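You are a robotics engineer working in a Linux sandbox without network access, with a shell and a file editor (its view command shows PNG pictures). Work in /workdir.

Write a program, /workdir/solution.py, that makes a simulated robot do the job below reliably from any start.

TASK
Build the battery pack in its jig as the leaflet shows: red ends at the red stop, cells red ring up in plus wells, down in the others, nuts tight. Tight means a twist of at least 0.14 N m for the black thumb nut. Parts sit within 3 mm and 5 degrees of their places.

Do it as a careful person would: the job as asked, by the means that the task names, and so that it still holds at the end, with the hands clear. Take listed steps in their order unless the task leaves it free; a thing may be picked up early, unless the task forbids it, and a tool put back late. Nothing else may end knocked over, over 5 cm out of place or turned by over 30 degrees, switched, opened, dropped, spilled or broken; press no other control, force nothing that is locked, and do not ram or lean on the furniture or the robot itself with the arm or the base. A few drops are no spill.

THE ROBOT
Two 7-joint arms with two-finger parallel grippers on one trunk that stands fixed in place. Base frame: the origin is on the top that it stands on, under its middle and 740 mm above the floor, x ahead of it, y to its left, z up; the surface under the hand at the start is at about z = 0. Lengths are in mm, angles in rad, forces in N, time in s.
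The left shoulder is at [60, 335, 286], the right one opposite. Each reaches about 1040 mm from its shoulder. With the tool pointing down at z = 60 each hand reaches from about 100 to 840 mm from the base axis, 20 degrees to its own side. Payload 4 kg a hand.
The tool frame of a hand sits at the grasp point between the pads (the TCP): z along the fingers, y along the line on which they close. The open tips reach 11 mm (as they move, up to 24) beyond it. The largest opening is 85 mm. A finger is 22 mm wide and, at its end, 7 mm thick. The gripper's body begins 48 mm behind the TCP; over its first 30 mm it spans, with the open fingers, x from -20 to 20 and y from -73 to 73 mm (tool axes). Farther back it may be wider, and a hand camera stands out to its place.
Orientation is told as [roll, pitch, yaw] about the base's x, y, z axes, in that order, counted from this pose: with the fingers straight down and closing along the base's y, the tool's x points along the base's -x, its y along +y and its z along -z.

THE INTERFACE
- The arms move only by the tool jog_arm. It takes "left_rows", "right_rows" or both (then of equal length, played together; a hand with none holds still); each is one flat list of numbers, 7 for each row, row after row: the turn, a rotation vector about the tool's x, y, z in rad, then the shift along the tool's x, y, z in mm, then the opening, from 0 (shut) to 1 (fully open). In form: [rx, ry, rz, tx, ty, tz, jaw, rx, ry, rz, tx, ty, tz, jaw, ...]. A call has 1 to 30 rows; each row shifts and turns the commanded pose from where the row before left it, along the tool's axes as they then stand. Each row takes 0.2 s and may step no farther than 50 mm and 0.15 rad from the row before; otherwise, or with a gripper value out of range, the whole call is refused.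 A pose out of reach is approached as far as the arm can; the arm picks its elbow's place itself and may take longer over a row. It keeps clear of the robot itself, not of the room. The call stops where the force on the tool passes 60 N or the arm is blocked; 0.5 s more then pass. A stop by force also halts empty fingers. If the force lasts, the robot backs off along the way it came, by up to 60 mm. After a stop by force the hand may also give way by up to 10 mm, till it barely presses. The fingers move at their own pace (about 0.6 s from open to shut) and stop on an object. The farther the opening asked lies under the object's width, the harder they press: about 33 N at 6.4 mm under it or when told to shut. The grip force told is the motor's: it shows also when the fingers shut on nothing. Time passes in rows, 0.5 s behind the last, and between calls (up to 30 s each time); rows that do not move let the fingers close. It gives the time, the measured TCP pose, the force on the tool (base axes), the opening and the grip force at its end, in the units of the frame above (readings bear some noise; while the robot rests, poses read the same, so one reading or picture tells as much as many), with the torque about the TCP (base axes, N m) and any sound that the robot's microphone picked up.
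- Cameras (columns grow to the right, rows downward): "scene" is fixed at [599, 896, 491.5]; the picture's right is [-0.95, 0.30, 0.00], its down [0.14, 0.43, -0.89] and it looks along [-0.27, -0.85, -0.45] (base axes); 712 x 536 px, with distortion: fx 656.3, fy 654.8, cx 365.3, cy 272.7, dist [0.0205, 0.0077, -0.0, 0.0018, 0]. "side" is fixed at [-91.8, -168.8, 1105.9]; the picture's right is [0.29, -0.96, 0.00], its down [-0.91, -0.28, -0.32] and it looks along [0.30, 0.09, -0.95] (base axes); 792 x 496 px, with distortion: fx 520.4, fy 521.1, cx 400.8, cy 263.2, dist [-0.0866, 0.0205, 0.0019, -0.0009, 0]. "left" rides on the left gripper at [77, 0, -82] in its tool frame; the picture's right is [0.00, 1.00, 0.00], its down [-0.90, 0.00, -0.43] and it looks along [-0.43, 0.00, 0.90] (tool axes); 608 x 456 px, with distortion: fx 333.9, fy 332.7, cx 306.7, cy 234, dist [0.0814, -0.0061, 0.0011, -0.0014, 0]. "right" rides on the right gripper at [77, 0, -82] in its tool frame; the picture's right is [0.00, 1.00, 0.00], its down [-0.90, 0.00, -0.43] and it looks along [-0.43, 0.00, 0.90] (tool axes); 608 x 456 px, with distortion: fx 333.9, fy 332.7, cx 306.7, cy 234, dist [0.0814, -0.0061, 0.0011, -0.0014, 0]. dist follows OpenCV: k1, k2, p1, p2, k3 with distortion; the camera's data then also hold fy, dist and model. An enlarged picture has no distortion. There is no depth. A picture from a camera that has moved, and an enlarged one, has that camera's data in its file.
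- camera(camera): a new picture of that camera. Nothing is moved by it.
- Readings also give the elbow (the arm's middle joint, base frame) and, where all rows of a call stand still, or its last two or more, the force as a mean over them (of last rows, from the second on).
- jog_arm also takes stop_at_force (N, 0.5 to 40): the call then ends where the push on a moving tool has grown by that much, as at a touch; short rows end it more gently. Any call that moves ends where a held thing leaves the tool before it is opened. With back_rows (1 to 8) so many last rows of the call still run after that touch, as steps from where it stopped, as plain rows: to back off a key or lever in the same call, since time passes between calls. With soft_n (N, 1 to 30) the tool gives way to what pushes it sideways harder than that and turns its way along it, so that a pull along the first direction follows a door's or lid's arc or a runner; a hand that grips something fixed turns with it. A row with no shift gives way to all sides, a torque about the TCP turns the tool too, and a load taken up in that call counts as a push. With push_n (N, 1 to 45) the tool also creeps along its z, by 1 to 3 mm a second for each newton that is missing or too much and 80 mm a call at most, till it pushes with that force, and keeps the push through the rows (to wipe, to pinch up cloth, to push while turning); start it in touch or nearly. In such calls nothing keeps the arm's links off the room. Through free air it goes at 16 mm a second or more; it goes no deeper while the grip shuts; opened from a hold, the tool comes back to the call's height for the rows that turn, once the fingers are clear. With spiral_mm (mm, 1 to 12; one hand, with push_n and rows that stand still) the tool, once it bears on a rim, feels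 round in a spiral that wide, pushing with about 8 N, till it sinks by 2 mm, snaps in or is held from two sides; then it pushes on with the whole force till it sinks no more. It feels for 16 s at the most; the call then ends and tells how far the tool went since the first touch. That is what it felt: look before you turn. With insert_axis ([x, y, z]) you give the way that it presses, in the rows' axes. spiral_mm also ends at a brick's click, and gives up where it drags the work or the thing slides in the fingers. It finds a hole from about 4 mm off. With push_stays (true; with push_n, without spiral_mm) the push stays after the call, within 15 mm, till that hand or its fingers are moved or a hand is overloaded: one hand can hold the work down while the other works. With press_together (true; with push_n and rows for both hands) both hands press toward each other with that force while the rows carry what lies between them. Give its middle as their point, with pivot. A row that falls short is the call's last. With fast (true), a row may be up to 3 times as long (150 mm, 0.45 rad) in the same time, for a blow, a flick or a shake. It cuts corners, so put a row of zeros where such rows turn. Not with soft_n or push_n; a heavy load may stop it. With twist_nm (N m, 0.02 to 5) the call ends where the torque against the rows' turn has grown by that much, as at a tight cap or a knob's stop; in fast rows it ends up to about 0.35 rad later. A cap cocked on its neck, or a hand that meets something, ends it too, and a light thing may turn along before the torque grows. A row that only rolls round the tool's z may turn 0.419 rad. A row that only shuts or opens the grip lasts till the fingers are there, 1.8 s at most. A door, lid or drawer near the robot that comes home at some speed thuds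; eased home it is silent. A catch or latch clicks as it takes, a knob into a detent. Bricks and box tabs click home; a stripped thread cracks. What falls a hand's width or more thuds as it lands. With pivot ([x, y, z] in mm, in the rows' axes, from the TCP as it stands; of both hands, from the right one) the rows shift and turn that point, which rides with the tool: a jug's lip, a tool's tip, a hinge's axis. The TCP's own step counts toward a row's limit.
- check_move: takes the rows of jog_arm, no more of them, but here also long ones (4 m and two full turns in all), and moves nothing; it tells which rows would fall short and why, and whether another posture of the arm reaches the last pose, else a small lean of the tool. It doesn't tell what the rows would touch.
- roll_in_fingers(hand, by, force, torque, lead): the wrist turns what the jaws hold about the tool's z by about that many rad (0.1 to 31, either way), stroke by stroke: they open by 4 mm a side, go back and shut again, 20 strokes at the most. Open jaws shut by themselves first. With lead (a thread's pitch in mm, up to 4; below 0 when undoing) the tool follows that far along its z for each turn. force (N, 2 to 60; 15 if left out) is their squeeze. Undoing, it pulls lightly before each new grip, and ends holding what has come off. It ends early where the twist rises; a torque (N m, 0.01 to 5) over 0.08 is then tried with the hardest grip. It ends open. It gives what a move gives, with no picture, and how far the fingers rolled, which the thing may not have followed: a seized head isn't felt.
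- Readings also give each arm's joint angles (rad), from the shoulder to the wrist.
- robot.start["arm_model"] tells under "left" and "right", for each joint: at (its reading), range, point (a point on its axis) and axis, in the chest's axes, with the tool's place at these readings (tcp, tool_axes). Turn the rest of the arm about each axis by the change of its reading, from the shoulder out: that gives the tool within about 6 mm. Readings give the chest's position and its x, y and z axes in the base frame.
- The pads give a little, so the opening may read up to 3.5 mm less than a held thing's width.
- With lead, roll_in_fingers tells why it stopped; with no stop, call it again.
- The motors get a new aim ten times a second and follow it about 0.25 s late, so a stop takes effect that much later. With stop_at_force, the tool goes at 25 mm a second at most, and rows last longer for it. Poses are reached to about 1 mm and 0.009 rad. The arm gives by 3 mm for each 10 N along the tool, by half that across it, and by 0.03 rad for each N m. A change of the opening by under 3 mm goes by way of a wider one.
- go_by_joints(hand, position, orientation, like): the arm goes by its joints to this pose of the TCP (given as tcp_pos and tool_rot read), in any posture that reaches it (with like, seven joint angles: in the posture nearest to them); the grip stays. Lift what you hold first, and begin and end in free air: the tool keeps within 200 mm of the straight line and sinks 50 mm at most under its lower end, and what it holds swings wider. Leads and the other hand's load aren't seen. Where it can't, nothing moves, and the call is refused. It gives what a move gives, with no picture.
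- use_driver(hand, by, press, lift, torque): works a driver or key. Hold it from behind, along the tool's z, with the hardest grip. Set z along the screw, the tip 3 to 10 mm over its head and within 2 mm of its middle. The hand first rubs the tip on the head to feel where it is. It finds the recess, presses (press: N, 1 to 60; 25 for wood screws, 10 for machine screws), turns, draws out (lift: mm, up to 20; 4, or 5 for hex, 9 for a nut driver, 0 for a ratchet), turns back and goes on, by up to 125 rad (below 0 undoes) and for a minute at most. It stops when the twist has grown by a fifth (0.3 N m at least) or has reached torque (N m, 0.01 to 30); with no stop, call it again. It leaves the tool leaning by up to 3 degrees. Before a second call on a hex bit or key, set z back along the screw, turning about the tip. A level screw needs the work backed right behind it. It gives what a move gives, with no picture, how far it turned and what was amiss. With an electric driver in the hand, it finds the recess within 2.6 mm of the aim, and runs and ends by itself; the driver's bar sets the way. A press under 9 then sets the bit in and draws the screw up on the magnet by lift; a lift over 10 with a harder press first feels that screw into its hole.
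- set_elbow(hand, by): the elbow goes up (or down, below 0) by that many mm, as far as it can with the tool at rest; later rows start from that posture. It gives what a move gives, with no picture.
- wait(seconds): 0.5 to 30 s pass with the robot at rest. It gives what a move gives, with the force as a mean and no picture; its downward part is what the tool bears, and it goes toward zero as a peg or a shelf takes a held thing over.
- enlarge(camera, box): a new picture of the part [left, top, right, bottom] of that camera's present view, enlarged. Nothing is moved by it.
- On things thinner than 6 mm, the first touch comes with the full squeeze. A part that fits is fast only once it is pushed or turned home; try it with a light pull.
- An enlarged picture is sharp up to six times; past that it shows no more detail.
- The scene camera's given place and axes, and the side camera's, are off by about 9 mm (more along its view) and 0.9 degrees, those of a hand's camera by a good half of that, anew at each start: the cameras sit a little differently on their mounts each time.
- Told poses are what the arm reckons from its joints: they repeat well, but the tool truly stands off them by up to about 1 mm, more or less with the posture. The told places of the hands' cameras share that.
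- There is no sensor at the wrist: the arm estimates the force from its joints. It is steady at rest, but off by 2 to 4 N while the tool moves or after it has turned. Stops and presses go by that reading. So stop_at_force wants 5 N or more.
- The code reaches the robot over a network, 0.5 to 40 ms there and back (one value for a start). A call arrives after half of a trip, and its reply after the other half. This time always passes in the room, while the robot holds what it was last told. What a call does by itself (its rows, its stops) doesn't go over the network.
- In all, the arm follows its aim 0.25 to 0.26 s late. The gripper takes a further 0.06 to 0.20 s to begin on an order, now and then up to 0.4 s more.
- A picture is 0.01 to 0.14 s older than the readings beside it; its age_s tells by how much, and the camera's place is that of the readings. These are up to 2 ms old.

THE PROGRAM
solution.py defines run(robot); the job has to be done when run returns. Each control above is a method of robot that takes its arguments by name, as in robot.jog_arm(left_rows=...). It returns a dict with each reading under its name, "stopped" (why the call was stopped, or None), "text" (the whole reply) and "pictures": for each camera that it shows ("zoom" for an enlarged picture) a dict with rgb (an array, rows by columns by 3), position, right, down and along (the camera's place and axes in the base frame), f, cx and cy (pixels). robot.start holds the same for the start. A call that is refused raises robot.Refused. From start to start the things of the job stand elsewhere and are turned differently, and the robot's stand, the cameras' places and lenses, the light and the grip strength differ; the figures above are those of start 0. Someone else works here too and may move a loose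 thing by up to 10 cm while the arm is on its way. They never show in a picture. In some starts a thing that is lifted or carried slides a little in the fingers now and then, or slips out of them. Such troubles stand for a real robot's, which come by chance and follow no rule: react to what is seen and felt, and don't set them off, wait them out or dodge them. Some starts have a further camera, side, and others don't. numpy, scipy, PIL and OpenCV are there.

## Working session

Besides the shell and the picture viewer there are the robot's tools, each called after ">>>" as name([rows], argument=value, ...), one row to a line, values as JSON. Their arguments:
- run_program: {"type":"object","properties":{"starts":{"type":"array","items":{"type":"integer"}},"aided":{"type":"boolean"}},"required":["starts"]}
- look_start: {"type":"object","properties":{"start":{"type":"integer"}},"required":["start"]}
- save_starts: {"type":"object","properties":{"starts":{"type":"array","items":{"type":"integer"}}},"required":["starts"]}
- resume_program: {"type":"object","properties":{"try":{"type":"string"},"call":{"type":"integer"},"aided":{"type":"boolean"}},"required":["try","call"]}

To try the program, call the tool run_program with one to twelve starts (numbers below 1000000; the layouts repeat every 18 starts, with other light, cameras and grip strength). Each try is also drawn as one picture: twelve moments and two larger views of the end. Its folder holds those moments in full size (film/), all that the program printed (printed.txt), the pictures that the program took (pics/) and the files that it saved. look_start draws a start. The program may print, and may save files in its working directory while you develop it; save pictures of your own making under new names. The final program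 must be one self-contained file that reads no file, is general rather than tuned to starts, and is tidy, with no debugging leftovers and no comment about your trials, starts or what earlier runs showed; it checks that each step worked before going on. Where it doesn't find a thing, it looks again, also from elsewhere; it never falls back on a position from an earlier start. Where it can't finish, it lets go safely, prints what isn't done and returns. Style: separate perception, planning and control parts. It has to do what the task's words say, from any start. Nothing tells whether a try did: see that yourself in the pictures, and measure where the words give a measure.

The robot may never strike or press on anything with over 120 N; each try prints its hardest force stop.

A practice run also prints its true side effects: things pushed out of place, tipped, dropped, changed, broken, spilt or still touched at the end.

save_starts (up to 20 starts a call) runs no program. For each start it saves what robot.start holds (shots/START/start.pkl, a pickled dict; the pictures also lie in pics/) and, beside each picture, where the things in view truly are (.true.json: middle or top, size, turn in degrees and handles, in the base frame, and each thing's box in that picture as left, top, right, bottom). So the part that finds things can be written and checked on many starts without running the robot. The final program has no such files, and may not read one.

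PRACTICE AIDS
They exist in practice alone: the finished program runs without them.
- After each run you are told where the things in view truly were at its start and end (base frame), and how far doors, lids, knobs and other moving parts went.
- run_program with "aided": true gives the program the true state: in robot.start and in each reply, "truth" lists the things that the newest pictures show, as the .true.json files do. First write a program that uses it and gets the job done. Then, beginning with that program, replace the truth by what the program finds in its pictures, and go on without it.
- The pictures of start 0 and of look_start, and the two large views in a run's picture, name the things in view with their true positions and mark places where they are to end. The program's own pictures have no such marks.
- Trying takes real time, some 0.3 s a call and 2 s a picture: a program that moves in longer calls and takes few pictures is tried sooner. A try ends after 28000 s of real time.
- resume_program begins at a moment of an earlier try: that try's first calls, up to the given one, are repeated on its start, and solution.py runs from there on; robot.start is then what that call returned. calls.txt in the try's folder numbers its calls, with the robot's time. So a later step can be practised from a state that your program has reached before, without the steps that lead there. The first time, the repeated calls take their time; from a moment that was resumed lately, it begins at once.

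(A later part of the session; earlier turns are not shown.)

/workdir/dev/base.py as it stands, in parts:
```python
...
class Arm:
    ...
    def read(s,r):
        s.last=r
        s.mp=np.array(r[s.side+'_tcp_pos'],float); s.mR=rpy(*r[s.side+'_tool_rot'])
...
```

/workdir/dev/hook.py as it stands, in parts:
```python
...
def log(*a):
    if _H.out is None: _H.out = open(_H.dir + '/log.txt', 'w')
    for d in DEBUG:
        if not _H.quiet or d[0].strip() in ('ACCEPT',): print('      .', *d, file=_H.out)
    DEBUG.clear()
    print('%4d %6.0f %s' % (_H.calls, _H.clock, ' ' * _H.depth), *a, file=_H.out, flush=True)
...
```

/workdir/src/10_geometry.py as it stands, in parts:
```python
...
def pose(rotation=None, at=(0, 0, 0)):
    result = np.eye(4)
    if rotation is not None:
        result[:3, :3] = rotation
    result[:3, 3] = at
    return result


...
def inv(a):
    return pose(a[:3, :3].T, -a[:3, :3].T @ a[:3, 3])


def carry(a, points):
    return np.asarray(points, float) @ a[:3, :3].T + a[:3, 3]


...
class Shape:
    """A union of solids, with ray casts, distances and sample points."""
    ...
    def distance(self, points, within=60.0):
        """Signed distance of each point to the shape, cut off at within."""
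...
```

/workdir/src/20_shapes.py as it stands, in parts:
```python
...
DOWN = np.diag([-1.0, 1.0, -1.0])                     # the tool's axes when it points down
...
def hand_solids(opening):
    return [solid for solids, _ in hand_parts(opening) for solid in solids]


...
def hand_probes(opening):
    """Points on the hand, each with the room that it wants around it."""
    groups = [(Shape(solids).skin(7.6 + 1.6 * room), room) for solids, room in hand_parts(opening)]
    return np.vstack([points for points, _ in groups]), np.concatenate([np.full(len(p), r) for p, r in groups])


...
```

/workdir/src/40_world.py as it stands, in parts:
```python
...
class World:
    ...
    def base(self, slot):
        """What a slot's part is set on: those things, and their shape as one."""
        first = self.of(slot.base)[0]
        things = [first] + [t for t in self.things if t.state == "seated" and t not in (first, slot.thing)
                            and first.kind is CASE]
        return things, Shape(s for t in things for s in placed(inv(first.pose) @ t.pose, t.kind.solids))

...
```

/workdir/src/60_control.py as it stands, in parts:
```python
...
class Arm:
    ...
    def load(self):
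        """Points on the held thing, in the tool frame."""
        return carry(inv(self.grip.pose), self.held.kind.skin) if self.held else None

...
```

>>> resume_program(try="018_start21", call=929, aided=true)

```text
start 21: the program ran to its end; ended at 1787 s after 87 calls; force stops 0; side effects: none; picture: runs/020_start21/film.png
truly, at the start (base frame, mm): cell case middle [518.0, -243.0, 59.0], turned -145.0 degrees; white cell frame middle [431.0, -40.0, 13.0], turned 56.0 degrees; green balance board middle [325.0, -202.0, 23.0], turned 85.0 degrees; blue pack cover middle [183.0, -227.0, 15.0], turned -5.0 degrees; red-ringed cell middle [312.0, 434.0, 41.0], turned 177.0 degrees; red-ringed cell middle [446.0, 345.0, 41.0], turned -138.0 degrees; red-ringed cell middle [298.0, 250.0, 15.0], turned -141.0 degrees; red-ringed cell middle [493.0, 467.0, 41.0], turned -124.0 degrees; red-ringed cell middle [551.0, 349.0, 10.0], turned 91.0 degrees; red-ringed cell middle [462.0, 210.0, 35.0], turned -163.0 degrees; orange cell link middle [596.0, 459.0, 7.0], turned -120.0 degrees; orange cell link middle [128.0, 404.0, 7.0], turned 165.0 degrees; orange cell link middle [113.0, 127.0, 7.0], turned 135.0 degrees; black thumb nut middle [170.0, 333.0, 6.0], turned -32.0 degrees; black thumb nut middle [201.0, 218.0, 6.0], turned 14.0 degrees; pack parts holder middle [359.0, -205.0, 9.0], turned -95.0 degrees
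truly, at the end (base frame, mm): cell case middle [360.0, 90.0, 62.0], turned -90.0 degrees; white cell frame middle [360.0, 89.0, 77.0], turned 90.0 degrees; green balance board middle [360.0, 89.0, 101.0], turned -91.0 degrees; blue pack cover middle [360.0, 90.0, 100.0], turned 90.0 degrees; red-ringed cell middle [360.0, 102.0, 47.0], turned -47.0 degrees; red-ringed cell middle [360.0, 27.0, 47.0], turned 118.0 degrees; red-ringed cell middle [360.0, 52.0, 47.0], turned -169.0 degrees; red-ringed cell middle [360.0, 127.0, 47.0], turned 147.0 degrees; red-ringed cell middle [361.0, 152.0, 47.0], turned 146.0 degrees; red-ringed cell middle [360.0, 77.0, 47.0], turned 167.0 degrees; black thumb nut middle [360.0, 174.0, 115.0], turned -110.0 degrees; black thumb nut middle [360.0, 6.0, 116.0], turned -111.0 degrees
UNDONE ['tightening the nut at the red end', 'tightening the nut at the white end'] clock 1786.5
```

```bash
cd /workdir; grep "EXP\|tighten" runs/020_start21/log.txt | sed "s/, ''//g; s/the twist at the wrist rose to the torque asked for/TW/; s/'board90.0': ([^)]*), //" | cut -c1-250
```

```text
 935      0  tighten the nut at the white end
 945   1392      EXP before {'cover90.0': (99.0, 90.0, 0, [89.0, 109.0]), 'b nut170.0': (117.0, -73.0, 0, [112.0, 123.0]), 'b nut10.0': (117.0, -79.0, 0, [112.0, 123.0])}
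 947   1412      EXP 0.06 (4.992, False) total 4.992 None 139.6 {'cover90.0': (99.0, 90.0, 0, [89.0, 109.0]), 'b nut170.0': (117.0, 6.0, 0, [111.0, 122.0]), 'b nut10.0': (117.0, -79.0, 0, [112.0, 123.0])}
 949   1433      EXP 0.06 (4.992, False) total 9.984 None 139.5 {'cover90.0': (99.0, 90.0, 0, [89.0, 109.0]), 'b nut170.0': (116.0, 80.0, 0, [111.0, 122.0]), 'b nut10.0': (117.0, -79.0, 0, [112.0, 123.0])}
 951   1463      EXP 0.06 (4.992, False) total 14.976 None 138.4 {'cover90.0': (99.0, 90.0, 0, [89.0, 109.0]), 'b nut170.0': (116.0, 154.0, 0, [110.0, 121.0]), 'b nut10.0': (117.0, -79.0, 0, [112.0, 123.0])}
 953   1492      EXP 0.06 (4.992, False) total 19.968 None 137.4 {'cover90.0': (99.0, 90.0, 0, [89.0, 109.0]), 'b nut170.0': (115.0, -131.0, 0, [109.0, 120.0]), 'b nut10.0': (117.0, -79.0, 0, [112.0, 123.0])}
 955   1524      EXP 0.06 (4.538, True) total 24.506 TW 137.4 {'cover90.0': (100.0, 90.0, 1, [89.0, 112.0]), 'b nut170.0': (114.0, -35.0, 0, [109.0, 120.0]), 'b nut10.0': (117.0, -79.0, 0, [112.0, 123.0])}
 957   1539      EXP 0.1 (1.082, True) total 25.588 TW 137.3 {'cover90.0': (100.0, 90.0, 1, [89.0, 112.0]), 'b nut170.0': (114.0, -72.0, 0, [109.0, 120.0]), 'b nut10.0': (117.0, -79.0, 0, [112.0, 123.0])}
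 959   1551      EXP 0.14 (0.209, True) total 25.797 TW 137.2 {'cover90.0': (100.0, 90.0, 1, [89.0, 112.0]), 'b nut170.0': (114.0, -91.0, 0, [109.0, 120.0]), 'b nut10.0': (117.0, -79.0, 0, [112.0, 123.0])}
 961   1563      EXP 0.2 (0.192, True) total 25.989 TW 137.2 {'cover90.0': (100.0, 90.0, 1, [89.0, 112.0]), 'b nut170.0': (114.0, -110.0, 0, [109.0, 120.0]), 'b nut10.0': (117.0, -79.0, 0, [112.0, 123.0])}
 968   1569  tighten the nut at the red end
 979   1585      EXP before {'cover90.0': (100.0, 90.0, 1, [89.0, 112.0]), 'b nut170.0': (114.0, -110.0, 0, [109.0, 120.0]), 'b nut10.0': (117.0, -79.0, 0, [112.0, 123.0])}
 981   1619      EXP 0.06 (4.643, True) total 4.643 TW 139.6 {'cover90.0': (100.0, 90.0, 1, [89.0, 111.0]), 'b nut170.0': (114.0, -110.0, 0, [109.0, 120.0]), 'b nut10.0': (117.0, 27.0, 0, [111.0, 122.0])}
 983   1640      EXP 0.1 (2.758, True) total 7.401 TW 139.0 {'cover90.0': (100.0, 90.0, 1, [89.0, 111.0]), 'b nut170.0': (114.0, -110.0, 0, [109.0, 120.0]), 'b nut10.0': (116.0, -122.0, 0, [111.0, 122.0])}
 985   1671      EXP 0.14 (2.88, True) total 10.281 TW 139.1 {'cover90.0': (100.0, 90.0, 0, [89.0, 110.0]), 'b nut170.0': (114.0, -110.0, 0, [109.0, 120.0]), 'b nut10.0': (116.0, 76.0, 0, [110.0, 121.0])}
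 987   1709      EXP 0.2 (3.473, True) total 13.754 TW 138.4 {'cover90.0': (100.0, 90.0, 0, [89.0, 110.0]), 'b nut170.0': (115.0, -110.0, 0, [109.0, 120.0]), 'b nut10.0': (116.0, -111.0, 0, [110.0, 121.0])}
 994   1716  tighten the nut at the white end
1005   1728      EXP before {'cover90.0': (100.0, 90.0, 0, [89.0, 110.0]), 'b nut170.0': (115.0, -110.0, 0, [109.0, 120.0]), 'b nut10.0': (116.0, -111.0, 0, [110.0, 121.0])}
1007   1740      EXP 0.06 (0.0, True) total 0.000 TW 137.2 {'cover90.0': (100.0, 90.0, 0, [89.0, 110.0]), 'b nut170.0': (115.0, -110.0, 0, [109.0, 120.0]), 'b nut10.0': (116.0, -111.0, 0, [110.0, 121.0])}
1009   1750      EXP 0.1 (0.0, True) total 0.000 TW 137.3 {'cover90.0': (100.0, 90.0, 0, [89.0, 110.0]), 'b nut170.0': (115.0, -110.0, 0, [109.0, 120.0]), 'b nut10.0': (116.0, -111.0, 0, [110.0, 121.0])}
1011   1762      EXP 0.14 (0.0, True) total 0.000 TW 137.3 {'cover90.0': (100.0, 90.0, 0, [89.0, 110.0]), 'b nut170.0': (115.0, -110.0, 0, [109.0, 120.0]), 'b nut10.0': (116.0, -111.0, 0, [110.0, 121.0])}
1013   1772      EXP 0.2 (0.017, True) total 0.017 TW 137.2 {'cover90.0': (100.0, 90.0, 0, [89.0, 110.0]), 'b nut170.0': (115.0, -110.0, 0, [109.0, 120.0]), 'b nut10.0': (116.0, -111.0, 0, [110.0, 121.0])}
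1022   1786  END ['tightening the nut at the red end', 'tightening the nut at the white end'] cpu 8
```

```bash
cd /workdir && rm -f dev/resume
awk '$1>=360 && $1<=450' runs/018_start21/log.txt | grep -v "^ *\." | cut -c1-200 | head -70
```

```text
 363    518   check_seat right,left a cell, ring down, in well 4
 363    518    sight_seat right,left a cell, ring down, in well 4
 366    518       fit sup 0.98/171 [-0.6 -0.4 -0.4 28.3 -2.5  0. ] sup 0.86/921 [-0.2 -0.5  0.7  0.9 -0.7  3.3] cam [ 0.3 -0.1 -0.2 -0.4  1.   0.5]
 366    518       -> [ -0.2   0.2  -0.1   1.8 -27.4   3.3] 
 366    518  pick cell@[550.5 349.   10.8]^90 left[531. 349.  27.]/0 op43
 367    528   check_target left cell@[550.5 349.   10.8]^90
 370    528      fit sup 0.67/110 [ 0.2  0.1  0.1 -0.   0.3 -2.1] cam [-0.  -0.  -0.1 -0.  -0.1  0. ]
 370    528      -> cell@[550.7 349.1  10.6]^90
 371    530   check_again left cell@[550.7 349.1  10.6]^90 
 373    531      fit sup 0.72/275 [ 0.  -0.   0.4 -0.   0.6 -0.1] cam [-0.1 -0.  -0.2 -0.1 -0.2 -0. ]
 373    531      -> cell@[550.9 349.1  10.8]^90
 377    537      shut 20.8 of 21.0
 380    540   check_grip left
 382    541      fit sup 0.89/139 [-0.4 -0.  -0.1 -0.2 14.3 -4.9] cam [ 0.  0.  0.  0. -0.  0.]
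 382    541  hand_over left[261.  21. 217.]/51 op37
 385    556   check_grip left
 387    556      fit sup 0.94/145 [ 0.2 -0.8  0.1 -1.5 -0.8  0. ] cam [-0.  0.  0. -0.  0. -0.]
 387    556   sight_handover left right
 390    558      fit sup 0.85/305 [-0.1  0.   0.   1.1 -0.8 -2.2] cam [ 0.9 -0.4  0.2 -4.2 -1.3  1.1]
 390    558      -> [  260.6     0.1   216.2 -1654.2 -1236.1  -170.7] 
 393    562     ! jog_arm stopped in row 9 (right hand): the force on the tool changed by as much as was asked (hand on the other arm); the commanded pose now lies on the row's line, as far along as t
 394    564  SETBACK the right arm was stopped in row 9 (right hand): the force on the tool changed by as much as was asked (hand on the other arm); the commanded pose now lies on the row's line, as f
 395    565  hand_over left[261.  21. 210.]/63 op37
 397    570   check_grip left
 399    571      fit sup 0.79/122 [ 0.1 -0.8  0.6 -2.1  0.1  0.9] cam [ 0.  0. -0.  0.  0.  0.]
 399    571   sight_handover left right
 402    572      fit sup 0.79/286 [ 0.   0.1 -0.   0.5 -1.4 -1.1] cam [ 0.5 -0.8  0.4 -1.  -1.5 -0.3]
 402    572      -> [  260.1     0.1   215.9 -1979.4 -1474.9  -119.2] 
 405    577     ! jog_arm stopped in row 9 (right hand): the force on the tool changed by as much as was asked (hand on the other arm); the commanded pose now lies on the row's line, as far along as t
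 406    578  SETBACK the right arm was stopped in row 9 (right hand): the force on the tool changed by as much as was asked (hand on the other arm); the commanded pose now lies on the row's line, as f
 407    580  hand_over left[271.  18. 210.]/63 op37
 410    588   check_grip left
 412    589      fit sup 0.79/122 [-0.1 -0.4  0.3 -2.6  1.3  1. ] cam [ 0.  0. -0.  0. -0.  0.]
 412    589   sight_handover left right
 415    590      fit sup 0.81/294 [ 0.   0.1 -0.1  2.  -3.7 -2.9] cam [ 0.9 -1.1  0.6 -3.4  1.8  1.1]
 415    590      -> [  260.4     1.1   216.2 -2309.6  -953.2  -338.7] 
 418    594     ! jog_arm stopped in row 9 (right hand): the force on the tool changed by as much as was asked (hand on the other arm); the commanded pose now lies on the row's line, as far along as t
 419    596  SETBACK the right arm was stopped in row 9 (right hand): the force on the tool changed by as much as was asked (hand on the other arm); the commanded pose now lies on the row's line, as f
 423    606  hand_over left[262.  18. 226.]/45 op37
 426    622   check_grip left
 428    623      fit sup 0.94/145 [-0.1 -0.1  0.5  0.9  0.5 -2.3] cam [ 0.  0. -0.  0. -0.  0.]
 428    623   sight_handover left right
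 431    624      fit sup 0.90/332 [-0.1 -0.1  0.1  0.9  0.5 -1.2] cam [ 0.  -0.6  0.4 -0.2 -0.2  1.5]
 431    624      -> [  261.1    -0.1   215.7 -1259.9  -939.5  -223. ] 
 434    629     ! jog_arm stopped in row 10 (right hand): the force on the tool changed by as much as was asked (hand on the other arm); the commanded pose now lies on the row's line, as far along as 
 435    630  SETBACK the right arm was stopped in row 10 (right hand): the force on the tool changed by as much as was asked (hand on the other arm); the commanded pose now lies on the row's line, as 
 436    632  set_down left[460. 120.  26.]/1 op35
 442    644     ! jog_arm stopped in row 11 (left hand): the force on the tool changed by as much as was asked; the commanded pose now lies on the row's line, as far along as the tool got {}
 449    650  pick cell@[480.3 120.4  10.7]^90 left[480. 120.  27.]/0 op43
 450    652   check_target left cell@[480.3 120.4  10.7]^90
```

```bash
cd /workdir && cat src/50_planning.py
```

```text
# =============================================================================
# Planning: postures, clearance, routes, viewpoints and ways to handle a part
# =============================================================================

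CLUTTER_TOP = 125.0          # no part reaches this high, wherever it may have been moved to
MAX_LEAN = 0.86              # of the tool from the vertical, near the table
NEAR = 55.0                  # the last stretch to a part, along which the hand goes straight
BODY_MARGIN = 6.0            # more room round the robot's own body, short of which it stops by itself


def lean_of(tools):
    return arc(-tools[..., 2, 2])


def above(tools, heights, slanted=False):
    """Poses over tool poses, such that the way down passes between the pads: upright, or along the fingers."""
    upright = unit(Z - tools[..., 2, 1:2] * tools[..., :3, 1])
    along = tools[..., :3, 2] / np.minimum(tools[..., 2, 2:3], -0.5)
    result = tools.copy()
    result[..., :3, 3] += np.where(np.asarray(slanted)[..., None], along, upright) * np.asarray(heights)[..., None]
    return result


class Chain:
    """An arm's kinematics. At zero readings it points up, its joints turning about z and y by turns."""
    SWIVELS = np.array([0.0, 0.35, -0.35, 0.75, -0.75, 1.15, -1.15])

    def __init__(self, model, chest):
        self.low, self.high = np.array(model["range"], float).T
        points, axes = carry(chest, model["point"]), unit(model["axis"]) @ chest[:3, :3].T
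        tool = chest @ pose(Rotation.from_matrix(np.transpose(model["tool_axes"])).as_matrix(), model["tcp"])
        for j in reversed(range(7)):
            back = shift(points[j]) @ turn(axes[j], -model["at"][j]) @ shift(-points[j])
            points[j + 1:], axes[j + 1:] = carry(back, points[j + 1:]), axes[j + 1:] @ back[:3, :3].T
            tool = back @ tool
        self.signs = np.sign(axes.sum(1))
        self.points, self.tool = np.vstack([points, tool[:3, 3]]), tool[:3, :3]
        self.shoulder = np.r_[points[0, :2], points[1, 2]]

    def forward(self, joints):
        """Elbows, wrists and tool poses for joint angles (last axis)."""
        angles = np.asarray(joints) * self.signs
        rotation, places = np.eye(3), [self.points[0]]
        for j, link in enumerate(np.diff(self.points, axis=0)):
            rotation = rotation @ spins(2 - j % 2, angles[..., j])
            places.append(places[-1] + rotation @ link)
        tools = np.zeros(angles.shape[:-1] + (4, 4))
        tools[..., :3, :3], tools[..., :3, 3], tools[..., 3, 3] = rotation @ self.tool, places[7], 1
        return places[3], places[5], tools

    def solve(self, tools):
        """Joint angles of several postures for each tool pose, and how strained each is (inf: impossible)."""
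        upper, fore = np.diff(self.points[[1, 3, 5], 2])
        out, back = self.points[2, 1] - self.points[0, 1], self.points[5, 1] - self.points[2, 1]
        wrists = tools[:, :3, 3] - tools[:, :3, 2] * (self.points[7, 2] - self.points[5, 2]) - self.shoulder
        level, rise = np.hypot(wrists[:, :1], wrists[:, 1:2]), wrists[:, 2:]
        swivel = np.broadcast_to(self.SWIVELS, (len(tools), len(self.SWIVELS)))
        aside = 0.0
        for _ in range(3):
            squares = level ** 2 + rise ** 2 - upper ** 2 - fore ** 2 - back ** 2 - out ** 2 - 2 * out * aside
            elbow = arc(squares / (2 * upper * fore) + 0 * swivel)
            aside = fore * np.sin(elbow) * np.sin(swivel) + back * np.cos(swivel)
        ahead = fore * np.sin(elbow) * np.cos(swivel) - back * np.sin(swivel)
        skew = np.arcsin(np.clip((aside + out) / level, -1, 1))
        first = wrap(np.arctan2(wrists[:, 1:2], wrists[:, :1]) - skew)
        second = np.arctan2(level * np.cos(skew), rise) - np.arctan2(ahead, upper + fore * np.cos(elbow))
        forearm = spins(2, first) @ spins(1, second) @ spins(2, swivel) @ spins(1, elbow)
        rest = np.swapaxes(forearm, -1, -2) @ tools[:, None, :3, :3] @ self.tool.T
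        joints = self.signs * np.stack([first, second, swivel, elbow, np.arctan2(rest[..., 1, 2], rest[..., 0, 2]),
                                        arc(rest[..., 2, 2]),
                                        np.arctan2(rest[..., 2, 1], -rest[..., 2, 0])], -1)
        joints = np.concatenate([joints, wrap(joints * [1, 1, 1, 1, 1, -1, 1] + [0, 0, 0, 0, PI, 0, PI])], 1)
        slack = np.minimum(joints - self.low, self.high - joints) - [0.2, 0.1, 0.2, 0.04, 0.2, 0.05, 0.2]
        slack[..., 3] = np.minimum(slack[..., 3], joints[..., 3] - 0.25)
        strain = (np.abs(joints) @ [0.1, 0, 0.7, 0, 0.25, 0, 0.03] + 2 * np.maximum(0.3 - slack, 0).sum(-1)
                  + 4 * np.maximum(0.4 - np.abs(joints[..., 5]), 0))
        possible = (slack > 0).all(-1) & np.tile(np.abs(skew) < 1.2, 2)
        return joints, np.where(possible, strain, np.inf)

    def solids(self, joints, opening):
        elbow, wrist, tool = self.forward(joints)
        links = [(self.shoulder, elbow, 55), (elbow, wrist, 50), (wrist, carry(tool, -195 * Z), 46)]
        return placed(tool, hand_solids(opening)) + [rod(a - 40 * unit(b - a), b + 5 * unit(b - a), radius, WHITE)
                                                     for a, b, radius in links]

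    def column(self, swell=0.0):
        x, y, z = self.shoulder
        return [peg(x, y, (0, z + 50), 48 + swell, WHITE), box((x - 64 - swell, x), (y - 24, y + 24), (0, 110), WHITE)]


@dataclass
class Reach:
    """How an arm comes to a tool pose: by joints to a hover, then along straight lines by way of near."""
    arm: "Arm"
    tool: np.ndarray
    near: np.ndarray
    hover: np.ndarray
    postures: np.ndarray             # from the tool pose up to the hover
    opening: float
    cost: float = 0.0


@dataclass
class Pick:
    thing: "Thing"
    twin: np.ndarray
    grip: Grip
    slanted: bool
    posture: int
    reach: Reach = None


@dataclass
class Handover:
    """Where the giver holds a part out, and how the taker comes to its grip."""
    give: Reach
    take: Reach
    grip: Grip


class Planner:
    def __init__(self, world, arms):
        self.world, self.arms = world, arms
        self.whim, self.random, self.tried = 0.0, np.random.default_rng(0), []

    def cheapest(self, costs, attempt, patience):
        """Tries the candidates in order of their least cost, and returns the best result.
        After setbacks a whim shuffles the order, so that another way is tried."""
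        costs = costs + self.whim * self.random.random(len(costs))
        best = None
        for index in np.argsort(costs)[:patience]:
            if not costs[index] < (best[0] - 0.15 if best else np.inf):
                break
            found = attempt(index)
            if found and (not best or costs[index] + found[0] < best[0]):
                best = costs[index] + found[0], found[1]

    def other(self, arm):
        return next(a for a in self.arms if a is not arm)

    def fixtures(self):
        return CAMERA_MAST + [solid for arm in self.arms for solid in arm.chain.column()]

    def scenery(self, without=(), extra=()):
        columns = [solid for arm in self.arms for solid in arm.chain.column(BODY_MARGIN)]
        return Shape([s for s in self.world.solids(without) if not s.mark] + CAMERA_MAST + columns + list(extra))

    # ---- clearance ----

    def clearance(self, arm, joints, opening, scenery, load=None, floor=0.0):
        """For each posture, the room to spare around the arm, its hand and the points of its load."""
        probes, wants = hand_probes(round(opening))
        if load is not None:
            probes, wants = np.vstack([probes, load]), np.r_[wants, np.zeros(len(load))]
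        wants = np.r_[wants, np.full(17, 62.0)]
        result = []
        for elbow, wrist, tool in zip(*arm.chain.forward(np.reshape(joints, (-1, 7)))):
            hand = carry(tool, probes)
            limbs = np.vstack([np.linspace(arm.chain.shoulder, elbow, 10)[4:], np.linspace(elbow, wrist, 8)[1:],
                               np.linspace(wrist, carry(tool, -190 * Z), 5)[1:]])
            points = np.vstack([hand, limbs])
            gaps = np.r_[scenery.distance(hand, 45.0), scenery.distance(limbs, 100.0)]
            gaps = np.minimum(gaps, np.minimum(points[:, 2] - floor, self.world.inside(points)))
            result.append((gaps - wants).min())
        return np.array(result)

    def postures(self, arm, tools, hovers):
        """The cost of each posture for going from hovers to tool poses; hovers that lie too far
        out are drawn in, and poses that have been tried in this step cost more."""
        (low, low_strain), (high, high_strain) = arm.chain.solve(tools), arm.chain.solve(hovers)
        hovers = hovers.copy()
        for _ in range(3):
            far = np.isfinite(low_strain).any(1) & np.isinf(low_strain + high_strain).all(1)
            if far.any():
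                hovers[far, :3, 3] += 40 * unit((arm.chain.shoulder - hovers[far, :3, 3]) * [1, 1, 0])
                high[far], high_strain[far] = arm.chain.solve(hovers[far])
        costs = (low_strain + high_strain) / 2 + 0.06 * np.abs(high - arm.joints).sum(-1)
        for old in (reach.tool for reach in self.tried if reach.arm is arm):
            costs[(np.linalg.norm(tools[:, :3, 3] - old[:3, 3], axis=1) < 12)
                  & ((tools[:, :3, :3] * old[:3, :3]).sum((1, 2)) > 1 + 2 * math.cos(0.2))] += 0.8
        return hovers, low, np.where(np.abs(high - low).max(-1) < 1.1, costs, np.inf)

    def reach(self, arm, tool, near, hover, posture, opening):
        """The way through these poses in one of the arm's postures, or None where it can't be followed."""
        poses = [moved(tool, between(tool, near) * share) for share in (0.02, 0.17, 0.4, 0.7)]
        poses += [moved(near, between(near, hover) * share) for share in (0, 0.33, 0.67, 1)]
        joints, strain = arm.chain.solve(np.array(poses))
        return Reach(arm, tool, near, hover, joints[:, posture], opening) if strain[:, posture].max() < np.inf else None

    def room(self, reach, scenery):
        """The room along a reach, or None where the hand would bump."""
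        if self.clearance(reach.arm, reach.postures[0], reach.opening, scenery)[0] < 0.1:
            return None
        rooms = self.clearance(reach.arm, reach.postures[1:], reach.opening, scenery)
        return rooms.min() if rooms.min() > 1.0 and rooms[-1] > 6 else None

    def lifts(self, reach, kind, grip, scenery):
        """Whether a held part has room on the upper part of a reach."""
        points = np.vstack([carry(tool @ inv(grip.pose), kind.skin)
                            for tool in reach.arm.chain.forward(reach.postures[5:])[2]])
        return scenery.distance(points).min() > 1.0

    def crowds(self, arm, postures):
        """Whether the other arm stands too near to these postures."""
        return self.clearance(arm, postures, FULL_OPENING, Shape(self.other(arm).solids()), arm.load(), -99.0).min() < 35

    # ---- routes ----

    def home(self, arm):
        """A folded posture, high and as far to the arm's own side as the room allows."""
        side = np.sign(arm.chain.shoulder[1])
        bearings = side * np.radians(np.arange(80, -41, -10))
        tools = np.array([shift(arm.chain.shoulder * [1, 1, 0] + 330 * ray_of(b) + 400 * Z)
                          @ turn(Z, b + PI) @ pose(DOWN) for b in bearings])
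        joints = arm.chain.solve(tools)[0][:, 0]
        rooms = self.clearance(arm, joints, FULL_OPENING, self.scenery())
        return joints[np.argmax(np.minimum(rooms, 25))]

    def route(self, arm, goal, thorough=False):
        """Postures to pass on the way to goal, or None."""
        scenery = self.scenery(extra=self.other(arm).solids() + self.other(arm).cargo())
        start, load, floor = arm.joints, arm.load(), self.world.floor
        ends = [min(8.0, room - 1.5) for room in self.clearance(arm, [start, goal], arm.opening, scenery, load, floor)]

        def clear(a, b):
            places = arm.chain.forward(np.linspace(a, b, 8))[2]
            travel = sum(norm(between(p, q) * np.repeat((1, 150), 3)) for p, q in itertools.pairwise(places))
            shares = np.linspace(0, 1, int(travel / 30) + 3)
            for share in shares[np.argsort(np.abs(shares - 0.5))]:
                wanted = min([8.0] + [room for end, room in zip((start, goal), ends) for tip, gone in ((a, share), (b, 1 - share))
                                      if tip is end and gone * travel < 120 - 6 * min(room, 0)])
                if self.clearance(arm, a + share * (b - a), arm.opening, scenery, load, floor)[0] < wanted:
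                    return False
            return True

        def raised(joints, height):
            tool = arm.chain.forward(joints)[2]
            inward = unit((arm.chain.shoulder - tool[:3, 3]) * [1, 1, 0])
            for pull in (0, 60, 140):
                options, strain = arm.chain.solve((shift(height * Z + pull * inward) @ tool)[None])
                change = np.where(np.isfinite(strain[0]), np.abs(options[0] - joints).max(1), np.inf)
                if change.min() < 1.3:
                    return options[0, change.argmin()]
            return joints

        middles = [[], [(start + goal) / 2]] + [[np.r_[share * start[0] + (1 - share) * goal[0], arm.home[1:6],
                                                       (start[6] + goal[6]) / 2]] for share in (0.5, 1, 0)]
        for middle, height in itertools.product(middles, (0, 50, 130, 240)):
            vias = [raised(via, height) for via in middle if height or len(middle) == 1]
            for ways in ([vias], [vias, [raised(start, height)] + vias + [raised(goal, height)]])[height > 0]:
                if all(clear(a, b) for a, b in itertools.pairwise([start] + ways + [goal])):
                    return ways + [goal]
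        return self.explore(arm, goal, clear) if thorough else None

    def explore(self, arm, goal, clear):
        """A route through random postures, grown from both of its ends."""
        trees = [[(arm.joints, [arm.joints])], [(goal, [goal])]]
        for attempt in range(500):
            growing, waiting = trees[attempt % 2], trees[1 - attempt % 2]
            blend = self.random.dirichlet((1, 1, 1)) @ [arm.joints, goal, np.r_[goal[0], arm.home[1:]]]
            aim = np.clip(blend + self.random.normal(size=7) * [0.6, 0.35, 0.3, 0.5, 0.5, 0.5, 0.4],
                          arm.chain.low + 0.25, arm.chain.high - 0.25)
            node, path = min(growing, key=lambda entry: norm(entry[0] - aim))
            step = node + (aim - node) * min(1.0, 0.8 / norm(aim - node))
            if step[3] > 0.3 and clear(node, step):
                growing.append((step, path + [step]))
                node, rest = min(waiting, key=lambda entry: norm(entry[0] - step))
                if clear(step, node):
                    ways = (path + [step] + rest[::-1])[::1 - 2 * (attempt % 2)]
                    for k in reversed(range(1, len(ways) - 1)):
< truncated lines 272-311 >
...e
        vertical, from another side than the lines of sight in unlike, and square to the lines in across."""
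        focus = targets.mean(0)
        sight = unit(Z - 0.33 * X)
        tools, costs = [], []
        for yaw, pitch, (rank, distance) in itertools.product(
                np.arange(12) * PI / 6, (0.3, 0, -0.3, -0.6, -0.85, 0.65, 0.95, 1.25), enumerate(ranges)):
            rotation = (turn(Z, yaw) @ turn(Y, pitch))[:3, :3] @ DOWN
            way = rotation @ sight
            tools.append(pose(rotation, focus - way * distance - rotation @ CAMERA[:3, 3]))
            costs.append(0.5 * rank + 2 * abs(arc(-way[2]) - slant) + sum(5 * (way @ line) ** 2 for line in across)
                         + sum(5 * max(0, 0.75 - arc(way @ old)) for old in unlike))
        tools = np.array(tools)
        solved = [arm.chain.solve(tools) for arm in arms]
        totals = np.array([np.array(costs)[:, None] + 0.5 * strain + 0.12 * np.abs(joints - arm.joints).sum(-1)
                           for arm, (joints, strain) in zip(arms, solved)])
        sceneries = [self.scenery(extra=list(extra) or self.other(arm).parked()) for arm in arms]
        screen = self.scenery(without, extra)

        def attempt(index):
            a, t = divmod(index, len(tools))
            arm, joints = arms[a], solved[a][0][t, totals[a, t].argmin()]
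            eye = carry(tools[t], CAMERA[:3, 3])
            seen = (screen.cast(eye, unit(targets - eye))[0] > np.linalg.norm(targets - eye, axis=1) - 8).mean()
            if seen < need or self.clearance(arm, joints, FULL_OPENING, sceneries[a], None, self.world.floor) < 10:
                return None
            ways = self.route(arm, joints) if extra else [joints]
            return ways and (2 * (1 - seen) + 0.2 * (len(ways) - 1), (arm, joints))

        return self.cheapest(totals.min(2).ravel(), attempt, 250)

    # ---- handling ----

    def put(self, arm, grip, slot, without=()):
        """How an arm with that grip brings a part upright to its slot, or None."""
        kind, seat = slot.kind, self.world.seat(slot)
        tools = seat @ np.array(kind.twins) @ grip.pose
        if lean_of(tools[0]) > (0.12 if kind is NUT else 0.62):
            return None
        rise = CLUTTER_TOP + 20 - carry(seat, kind.skin)[:, 2].min()
        hovers, low, costs = self.postures(arm, tools, shift(0, 0, max(rise, slot.entry + 30)) @ tools)
        costs += 1.5 * np.abs(tools[:, :3, 1] @ seat[:3, 0])[:, None]
        if kind is NUT:
            costs += 0.4 * np.abs(low[..., 6])
        scenery = self.scenery(without, self.other(arm).parked())

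        def attempt(t):
            reach = self.reach(arm, tools[t], shift(0, 0, slot.entry + 22) @ tools[t], hovers[t], costs[t].argmin(),
                               grip.width + 8)
            room = reach and self.room(reach, scenery)
            twinned = Grip(kind.twins[t] @ grip.pose, grip.width)
            return room and self.lifts(reach, kind, twinned, scenery) and (0.05 * max(0, 8 - room), reach)

        return self.cheapest(costs.min(1), attempt, 12)

    def handover(self, giver, grip, slot, without=()):
        """How the other arm takes a part over in a grip that suits its slot, or None."""
        kind, seat, taker = slot.kind, self.world.seat(slot), self.other(giver)
        giving = Shape(placed(grip.pose, hand_solids(grip.width + 14)))
        options = []
        for wanted in (g for g in kind.grips if lean_of(seat @ g.pose) < 0.01):
            probes, wants = hand_probes(round(wanted.width + 20))
            for twin in kind.twins[::3] if kind.round else kind.twins:
                taking = twin @ wanted.pose
                if all((giving.distance(carry(taking @ shift(-back * Z), probes)) - wants).min() > 3
                       for back in (0, 20, 45)):
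                    options.append((wanted.cost + abs(taking[:3, 1] @ grip.pose[:3, 1]), taking, wanted))
        options.sort(key=lambda option: option[0])
        options = [o for o in options[:4] if self.put(taker, Grip(o[1], o[2].width), slot, without)]
        if not options:
            return None

        toward = np.sign(giver.chain.shoulder[1]) * PI / 2
        turns = [turn(Z, toward + swerve) @ turn(Y, PI / 2 + dip) @ turn(Z, roll) for swerve, dip, roll in
                 itertools.product((0, -0.5, 0.5), (0, 0.5, 0.9, 1.3), np.arange(8) * PI / 4)]
        places = [np.array(p, float) for p in itertools.product((260, 340, 420, 500), (0, -110, 110), (215, 280, 350))]
        places = sorted(places, key=lambda p: p[2] / 150 + abs(p[1]) / 300
                        + 0.02 * max(0, 130 - norm((p - seat[:3, 3])[:2])))
        scenery = self.scenery(without)
        for place in places:
            takes = np.array([shift(place) @ t for t in turns for _ in options])
            gives = takes @ np.array([inv(taking) @ grip.pose for _ in turns for _, taking, _ in options])
            hovers, _, costs = self.postures(taker, takes, takes @ shift(-70 * Z))
            aways, _, strain = self.postures(giver, gives, gives @ shift(-70 * Z))
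            totals = costs.min(1) + strain.min(1) + np.tile([o[0] for o in options], len(turns))

            def attempt(t):
                _, taking, wanted = options[t % len(options)]
                take = self.reach(taker, takes[t], takes[t] @ shift(-40 * Z), hovers[t], costs[t].argmin(),
                                  wanted.width + 20)
                give = self.reach(giver, gives[t], gives[t] @ shift(-40 * Z), aways[t], strain[t].argmin(),
                                  grip.width + 16)
                if not (take and give):
                    return None
                limbs = giver.chain.solids(give.postures[0], grip.width)[-3:]
                return all(self.clearance(reach.arm, reach.postures[::7], FULL_OPENING, shape, None, CLUTTER_TOP).min() > 15
                           for reach, shape in ((give, scenery), (take, scenery), (take, Shape(limbs)))
                           ) and (0, Handover(give, take, Grip(taking, wanted.width)))

            found = self.cheapest(np.where(totals < 5, totals, np.inf), attempt, 15)
            if found:
                return found
        return None

    def best_rest(self, kind, grip):
        """The most nearly upright rest that a part in that grip can be set down in: its rank, which
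        side is up, and by how much the part must lean so that the tool does not."""
        ups = [Z] + [twin[:3, :3] @ up for up in kind.ups[1:] for twin in kind.twins]
        for up in sorted(ups, key=lambda u: (-round(u[2]), u @ grip.pose[:3, 2])):
            excess = arc(-up @ grip.pose[:3, 2]) - MAX_LEAN
            if excess < (0.3 if kind in (LINK, NUT) else 0):
                return 1 - round(up[2]), up, max(excess, 0)
        return 3, None, None

    def set_down(self, arm, kind, grip, without=()):
        """How an arm puts a part on a free spot of the table, where both arms can reach it if may be."""
        _, up, excess = self.best_rest(kind, grip)
        if up is None:
            return None
        lying = kind.resting(up)
        along = (lying @ grip.pose)[:3, 2]
        lying = turn(unit(np.cross(along, -Z)), excess) @ lying
        bodies = np.vstack([carry(lying, kind.skin), carry(lying @ grip.pose, hand_probes(round(grip.width))[0])])
        lying = shift(0, 0, 0.3 - bodies[:, 2].min()) @ lying

        scenery = self.scenery(without, self.other(arm).parked())
        spots, jig = self.world.table_points(70.0), self.world.of(JIG)[0].middle
        spots = spots[(self.world.inside(spots) > 150) & (np.linalg.norm(spots - jig, axis=1) < 600)]
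        half = kind.size / 2 - 15 if kind.size > 100 else 0
        yaws = np.arange(12) * PI / 6
        rooms = np.array([np.min([scenery.distance(spots + step * half * ray_of(yaw) + 5 * Z, 90.0) + wanted
                                  for step, wanted in ((-1, 22), (-0.5, 12), (0, 0), (0.5, 12), (1, 22))], 0)
                          for yaw in yaws[:6]] * 2).T
        spans = np.array([np.linalg.norm((spots - a.chain.shoulder)[:, :2], axis=1) for a in self.arms])
        awkward = np.minimum(np.maximum(np.abs(spans - 480) - 160, 0) / 30, 2).sum(0)
        costs = (awkward + np.linalg.norm(spots - jig, axis=1) / 500)[:, None] + np.maximum(70 - rooms, 0) / 10
        costs[(rooms < 36) | (np.abs(spans - 480).min(0) > 200)[:, None]] = np.inf
        chosen = [np.unravel_index(i, costs.shape) for i in np.argsort(costs, None)[:1500]]
        tools = np.array([shift(spots[s]) @ turn(Z, yaws[y]) @ lying @ grip.pose for s, y in chosen])
        hovers, _, strain = self.postures(arm, tools, shift(0, 0, CLUTTER_TOP + 15) @ tools)

        def attempt(t):
            reach = self.reach(arm, tools[t], shift(0, 0, NEAR) @ tools[t], hovers[t], strain[t].argmin(), grip.width + 14)
            return (reach and self.clearance(arm, reach.postures, reach.opening, scenery, None, -4.0).min() > 2
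                    and self.lifts(reach, kind, grip, scenery) and (0, reach))

        return self.cheapest(np.array([costs[c] for c in chosen]) + strain.min(1), attempt, 60)

    def grasp(self, arm, pick, hover, sceneries=None):
        """How an arm reaches a pick's grip, with the widest opening that has room, or None."""
        thing, grip = pick.thing, pick.grip
        with_it, without_it = sceneries or (self.scenery(), self.scenery([thing]))
        tool = thing.pose @ pick.twin @ grip.pose
        reach = self.reach(arm, tool, above(tool, NEAR, pick.slanted), hover, pick.posture, grip.width)
        if not reach or self.clearance(arm, reach.postures[0], grip.width, without_it)[0] < 0.1:
            return None
        for extra, spare in ((0.0, 22), (0.5, 14), (1.2, 9)):
            reach.opening = grip.width + spare
            if room := self.room(reach, with_it):
                reach.cost = extra + 0.3 * max(0, min(6, spare / 2 - 1) - room)
                return reach if self.lifts(reach, thing.kind, Grip(inv(thing.pose) @ tool, 0), without_it) else None
        return None

    def pick(self, thing, price, leads_on):
        """The best way to pick a thing up. Price tells a grip's extra cost (None: of no use),
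        and leads_on whether an arm can do what comes next with that grip."""
        kind = thing.kind
        prices = {grip: price(grip) for grip in kind.grips}
        pairs = [(twin, grip) for twin in kind.twins for grip in kind.grips if prices[grip] is not None]
        tools = thing.pose @ np.array([twin @ grip.pose for twin, grip in pairs]).reshape(-1, 4, 4)
        tips = np.array([[x, y * (g.width / 2 + 12), tip_reach(g.width), 1] for _, g in pairs
                         for x in (-11, 11) for y in (-1, 1)]).reshape(-1, 4, 4)
        lowest = np.einsum("nj,nkj->nk", tools[:, 2], tips).min(1)
        keep = np.nonzero((lean_of(tools) < MAX_LEAN + 0.05) & (lowest > -1) & (np.abs(tools[:, 2, 1]) < 0.6))[0]
        if not len(keep):
            return None
        leaning = keep[(lean_of(tools[keep]) > 0.4) & (kind.size < 50)]
        keep, slanted = np.r_[keep, leaning], np.arange(len(keep) + len(leaning)) >= len(keep)
        tools, pairs = tools[keep], [pairs[i] for i in keep]
        heights = np.maximum(CLUTTER_TOP + 15 - np.clip(thing.skin[:, 2].min(), 0, lowest[keep]), NEAR + 30)
        solved = [self.postures(arm, tools, above(tools, heights, slanted)) for arm in self.arms]
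        plain = np.array([grip.cost + prices[grip] for _, grip in pairs]) + 2 * np.abs(tools[:, 2, 1]) + 0.7 * slanted
        totals = np.array([costs.min(1) + plain for _, _, costs in solved])
        sceneries = [(self.scenery(extra=self.other(arm).parked()), self.scenery([thing])) for arm in self.arms]
        verdicts = {}

        def attempt(index):
            a, t = divmod(index, len(tools))
            arm, (hovers, _, costs), (twin, grip) = self.arms[a], solved[a], pairs[t]
            if not verdicts.get((a, grip), True):
                return None
            pick = Pick(thing, twin, grip, slanted[t], costs[t].argmin())
            reach = pick.reach = self.grasp(arm, pick, hovers[t], sceneries[a])
            if reach and (a, grip) not in verdicts:
                verdicts[a, grip] = bool(leads_on(arm, grip))
            if reach and verdicts[a, grip]:
                extra, reach.cost = reach.cost, reach.cost + totals[a, t]
                return extra, pick
            return None

        return self.cheapest(totals.ravel(), attempt, 400)

    # ---- choosing ----

    def pick_to_put(self, thing, slot):
        def price(grip):
            lean = lean_of(self.world.seat(slot) @ grip.pose)
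            return 3 * lean if lean < 0.62 else None

        return self.pick(thing, price, lambda arm, grip: self.put(arm, grip, slot, [thing]))

    def pick_to_hand_over(self, thing, slot):
        return self.pick(thing, lambda grip: 0, lambda arm, grip: self.handover(arm, grip, slot, [thing]))

    def pick_to_set_down(self, thing, _slot=None):
        def price(grip):
            rank, up, excess = self.best_rest(thing.kind, grip)
            return None if up is None else 4 * rank + 3 * excess

        return self.pick(thing, price, lambda arm, grip: self.set_down(arm, thing.kind, grip, [thing]))

    def supply(self, things, slot):
        """The best pick toward filling a slot: straight to it, by way of the other hand, or by way of the table."""
        ways = [self.pick_to_put] + [self.pick_to_hand_over] * (slot.kind not in (LINK, NUT)) + [self.pick_to_set_down]
        for way in ways:
            picks = [pick for thing in things if (pick := way(thing, slot))]
            if picks:
                return min(picks, key=lambda pick: pick.reach.cost)
        return None

    def in_the_way(self, slot):
        """Loose parts that lie where the pack is built, or that it would shut in."""
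        pack = Thing(Kind("pack", [PACK], OTHER), self.world.of(JIG)[0].pose)
        gaps = {thing: pack.kind.shape.distance(carry(inv(pack.pose), thing.skin), 120.0).min()
                for thing in self.world.loose()}
        found = [thing for thing, gap in gaps.items() if gap < 25]
        if slot.kind is CASE and not found:
            near = [t for t, gap in gaps.items() if gap < 100 and t.kind is not CASE]
            self.world.things.append(pack)
            found = [t for t in near if not self.pick(t, lambda grip: 0 if grip.cost < 1.3 else None, lambda *_: True)]
            self.world.things.remove(pack)
        return sorted(found, key=lambda thing: (thing.kind is slot.kind, -thing.middle[2]))

    def neighbours(self, things):
        """Loose parts that may keep a hand from things, the nearest first."""
        gaps = {other: min(other.kind.shape.distance(carry(inv(other.pose), t.skin), 100.0).min() for t in things
                           if t is not other) for other in self.world.loose() if [other] != things}
        return sorted((other for other, gap in gaps.items() if gap < 90), key=gaps.get)
```

```bash
cd /workdir && grep -n "def hand_solids" -A42 src/20_shapes.py; cat > tmp/ho.py <<'P'
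import pickle,glob,re,sys,numpy as np
exec(open('/workdir/dev/base.py').read()) if False else None
src=''.join(open(f).read()+'\n' for f in sorted(glob.glob('/workdir/src/*.py')))
exec(src)
def P(r,s): return pose(Rotation.from_euler("xyz", r[s+"_tool_rot"]).as_matrix() @ DOWN, np.array(r[s+"_tcp_pos"]))
seen=[]
for run in sorted(glob.glob('/workdir/runs/01[4-8]_*')):
    L=open(run+'/log.txt').read().split('\n')
    ev=[(int(l.split()[0]),l.split()[3]) for l in L if ' sight_handover ' in l]
    f=open(run+'/calls.pkl','rb'); C={}
    while True:
        try: n,name,k,r=pickle.load(f)
        except EOFError: break
        if isinstance(r,dict): r.pop('pictures',None); C[n]=(name,k,r)
    for n,g in ev:
        t='left' if g=='right' else 'right'
        m=next(i for i in range(n,n+12) if i in C and 'stop_at_force' in C[i][1]); r=C[m][2]
        rel=inv(P(r,g))@P(r,t)
        pr,w=hand_probes(round(r[t+'_gripper_width']))
        sol=hand_solids(r[g+'_gripper_width']); d=Shape(sol).distance(carry(rel,pr))-w
        i=d.argmin()
        print(run[-11:],m,g,'STOP' if r.get('stopped') else 'ok  ','t',rel[:3,3].round(),'z',rel[:3,2].round(1),'x',rel[:3,0].round(1),'gap %.1f'%d[i],'at taker',pr[i].round(),'giver',carry(rel,pr[i]).round(), r[t+'_force'] if r.get('stopped') else '')
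P
OMP_NUM_THREADS=1 python3 tmp/ho.py
```

```text
49:def hand_solids(opening):
50-    return [solid for solids, _ in hand_parts(opening) for solid in solids]
51-
52-
53-@functools.lru_cache(maxsize=None)
54-def hand_probes(opening):
55-    """Points on the hand, each with the room that it wants around it."""
56-    groups = [(Shape(solids).skin(7.6 + 1.6 * room), room) for solids, room in hand_parts(opening)]
57-    return np.vstack([points for points, _ in groups]), np.concatenate([np.full(len(p), r) for p, r in groups])
58-
59-
60-CAMERA_MAST = [peg(0, 0, (0, 100), 48, GREY), box((-115, 78), 30, (88, 135), DARK), peg(0, 0, (100, 1100), 22, DARK)]
61-
62-
63-@dataclass(eq=False)
64-class Grip:
65-    """The tool's pose in a part's frame, and the part's width between the pads."""
66-    pose: np.ndarray
67-    width: float
68-    cost: float = 0.0
69-
70-
71-@dataclass(eq=False)
72-class Kind:
73-    """A sort of thing. It is spotted by its key colour, may rest with any of ups pointing up,
74-    and looks the same under each of twins. Its origin is the middle of its underside."""
75-    name: str
76-    solids: list
77-    key: int
78-    count: int = 1
79-    ups: tuple = (Z,)
80-    twins: tuple = (np.eye(4),)
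81-    round: bool = False
82-    grips: list = field(default_factory=list)
83-
84-    def __post_init__(self):
85-        self.shape = Shape(self.solids)
86-        self.size = float(np.ptp(self.shape.skin(12), axis=0).max())
87-        self.skin = self.shape.skin(max(4.0, self.size / 18))
88-        self.surface = surface = self.shape.surface(max(3.4, self.size / 22))
89-        self.middle = np.average(surface.points, axis=0, weights=surface.areas)
90-        self.face = surface.areas.sum() / 4
91-        keyed = surface.areas * (surface.colours == self.key)
/014_start0 272 left ok   t [ 1.  1. 68.] z [-0. -0. -1.] x [ 0.1 -1.   0. ] gap 23.5 at taker [11. 21. 22.] giver [-19. -12.  46.] 
/015_start0 255 left ok   t [ 1.  1. 70.] z [-0. -0. -1.] x [ 0.4  0.9 -0. ] gap 24.2 at taker [ 11. -21.  22.] giver [-13.  20.  48.] 
/015_start0 314 left ok   t [ 4.  1. 71.] z [ 0. -0. -1.] x [ 0.2  1.  -0. ] gap 24.4 at taker [ 11. -20.  22.] giver [-13.  17.  48.] 
/015_start0 374 left ok   t [ 0.  0. 68.] z [-0. -0. -1.] x [ 0.6  0.8 -0. ] gap 21.5 at taker [-4. 20. 22.] giver [ 13. -15.  45.] 
/015_start2 264 left ok   t [-0. -2. 71.] z [ 0.  0. -1.] x [ 0.1 -1.  -0. ] gap 26.1 at taker [11. 20. 22.] giver [-19. -14.  49.] 
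/015_start2 330 right ok   t [-2. -1. 71.] z [ 0. -0. -1.] x [ 0.5 -0.9  0. ] gap 25.0 at taker [-11. -20.  22.] giver [11. 19. 49.] 
/015_start2 385 left ok   t [ 2.  1. 71.] z [-0. -0. -1.] x [ 0.4  0.9 -0. ] gap 24.8 at taker [ 11. -20.  22.] giver [-11.  20.  49.] 
016_start19 304 left ok   t [ 2. -1. 70.] z [-0. -0. -1.] x [ 0.4 -0.9 -0. ] gap 23.9 at taker [11. 20. 22.] giver [-11. -20.  48.] 
016_start19 365 left ok   t [-37.   2.  15.] z [ 1. -0. -0.] x [0. 1. 0.] gap 2.7 at taker [ 11. -27.  22.] giver [-15.  13. -12.] 
016_start19 424 left ok   t [-1. -1. 68.] z [-0.  0. -1.] x [ 0.  1. -0.] gap 22.8 at taker [-11.  20.  22.] giver [ 19. -13.  45.] 
016_start24 293 left ok   t [-1.  1. 70.] z [ 0. -0. -1.] x [ 0.6  0.8 -0. ] gap 23.5 at taker [ 11. -20.  22.] giver [-11.  21.  47.] 
016_start24 355 right ok   t [ 2. -1. 69.] z [-0. -0. -1.] x [ 0.5  0.9 -0. ] gap 23.2 at taker [ 11. -20.  22.] giver [-11.  19.  47.] 
016_start24 415 right ok   t [18. -1. 70.] z [-0.3 -0.  -1. ] x [-0.4 -0.9  0.1] gap 26.3 at taker [ 11. -20.  22.] giver [ 26. -20.  46.] 
017_start27 295 left ok   t [ 1.  2. 70.] z [-0. -0. -1.] x [ 0.5  0.9 -0. ] gap 24.3 at taker [  4. -20.  22.] giver [-15.  15.  48.] 
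017_start27 353 left ok   t [-1. -1. 69.] z [-0.  0. -1.] x [-0.  1.  0.] gap 24.1 at taker [11. 20. 22.] giver [19. 10. 47.] 
017_start27 410 left ok   t [-37.  -0.  17.] z [ 1. -0.  0.] x [0. 1. 0.] gap 2.9 at taker [ 11. -27.  22.] giver [-14.  11. -10.] 
017_start27 448 right ok   t [-35.   0.  17.] z [1. 0. 0.] x [ 0. -1.  0.] gap 0.9 at taker [11. 27. 22.] giver [-12. -11. -10.] 
017_start34 390 left ok   t [-0. -0. 69.] z [ 0. -0. -1.] x [ 0. -1.  0.] gap 23.5 at taker [11. 20. 22.] giver [-19. -12.  46.] 
017_start34 455 left ok   t [-36.  -1.  17.] z [ 1. -0.  0.] x [ 0.  1. -0.] gap 2.2 at taker [ 11. -28.  22.] giver [-13.  10. -11.] 
017_start34 523 left ok   t [-0. -1. 67.] z [ 0. -0. -1.] x [ 0.  1. -0.] gap 22.9 at taker [ 11. -21.  22.] giver [-21.  10.  45.] 
018_start21 273 right ok   t [-35.   0.  15.] z [ 1. -0. -0.] x [-0. -1. -0.] gap 1.8 at taker [-11.  20.  22.] giver [-13.  11.  -6.] 
018_start21 331 left ok   t [ 1. -2. 70.] z [ 0. -0. -1.] x [ 0.5 -0.9  0. ] gap 24.2 at taker [-11. -20.  22.] giver [14. 18. 48.] 
018_start21 393 left STOP t [-33.  -0.  14.] z [ 1.  0. -0.] x [-0.  1. -0.] gap -0.3 at taker [-11. -20.  22.] giver [-11. -12.  -7.] [1.3, -1.5, 1.7]
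018_start21 405 left STOP t [-33.  -1.  14.] z [ 1. -0.  0.] x [0. 1. 0.] gap -0.1 at taker [-11. -27.  22.] giver [-11. -12. -13.] [0.1, 0.2, 1.5]
018_start21 418 left STOP t [-33.  -1.  15.] z [1. 0. 0.] x [-0.  1.  0.] gap -0.3 at taker [-11. -27.  22.] giver [-11. -12. -12.] [1.8, 0.2, 1.5]
018_start21 434 left STOP t [-33.   0.  14.] z [1. 0. 0.] x [ 0. -1.  0.] gap -0.6 at taker [-11.  27.  22.] giver [-11.  12. -13.] [1.0, -1.8, -0.8]
018_start21 480 left ok   t [-35.   0.  16.] z [ 1. -0.  0.] x [-0. -1. -0.] gap 1.0 at taker [-11.  27.  22.] giver [-12.  11. -10.] 
018_start22 251 left ok   t [-35.  -0.  16.] z [1. 0. 0.] x [-0.  1. -0.] gap 1.3 at taker [-11. -27.  22.] giver [-13. -12. -10.] 
018_start22 309 left ok   t [-35.  -0.  16.] z [ 1. -0.  0.] x [0. 1. 0.] gap 1.4 at taker [ 11. -28.  22.] giver [-13.  11. -12.] 
018_start22 367 left ok   t [ 0. -2. 71.] z [-0.  0. -1.] x [0.1 1.  0. ] gap 25.9 at taker [-11.  20.  22.] giver [ 20. -14.  48.] 
```

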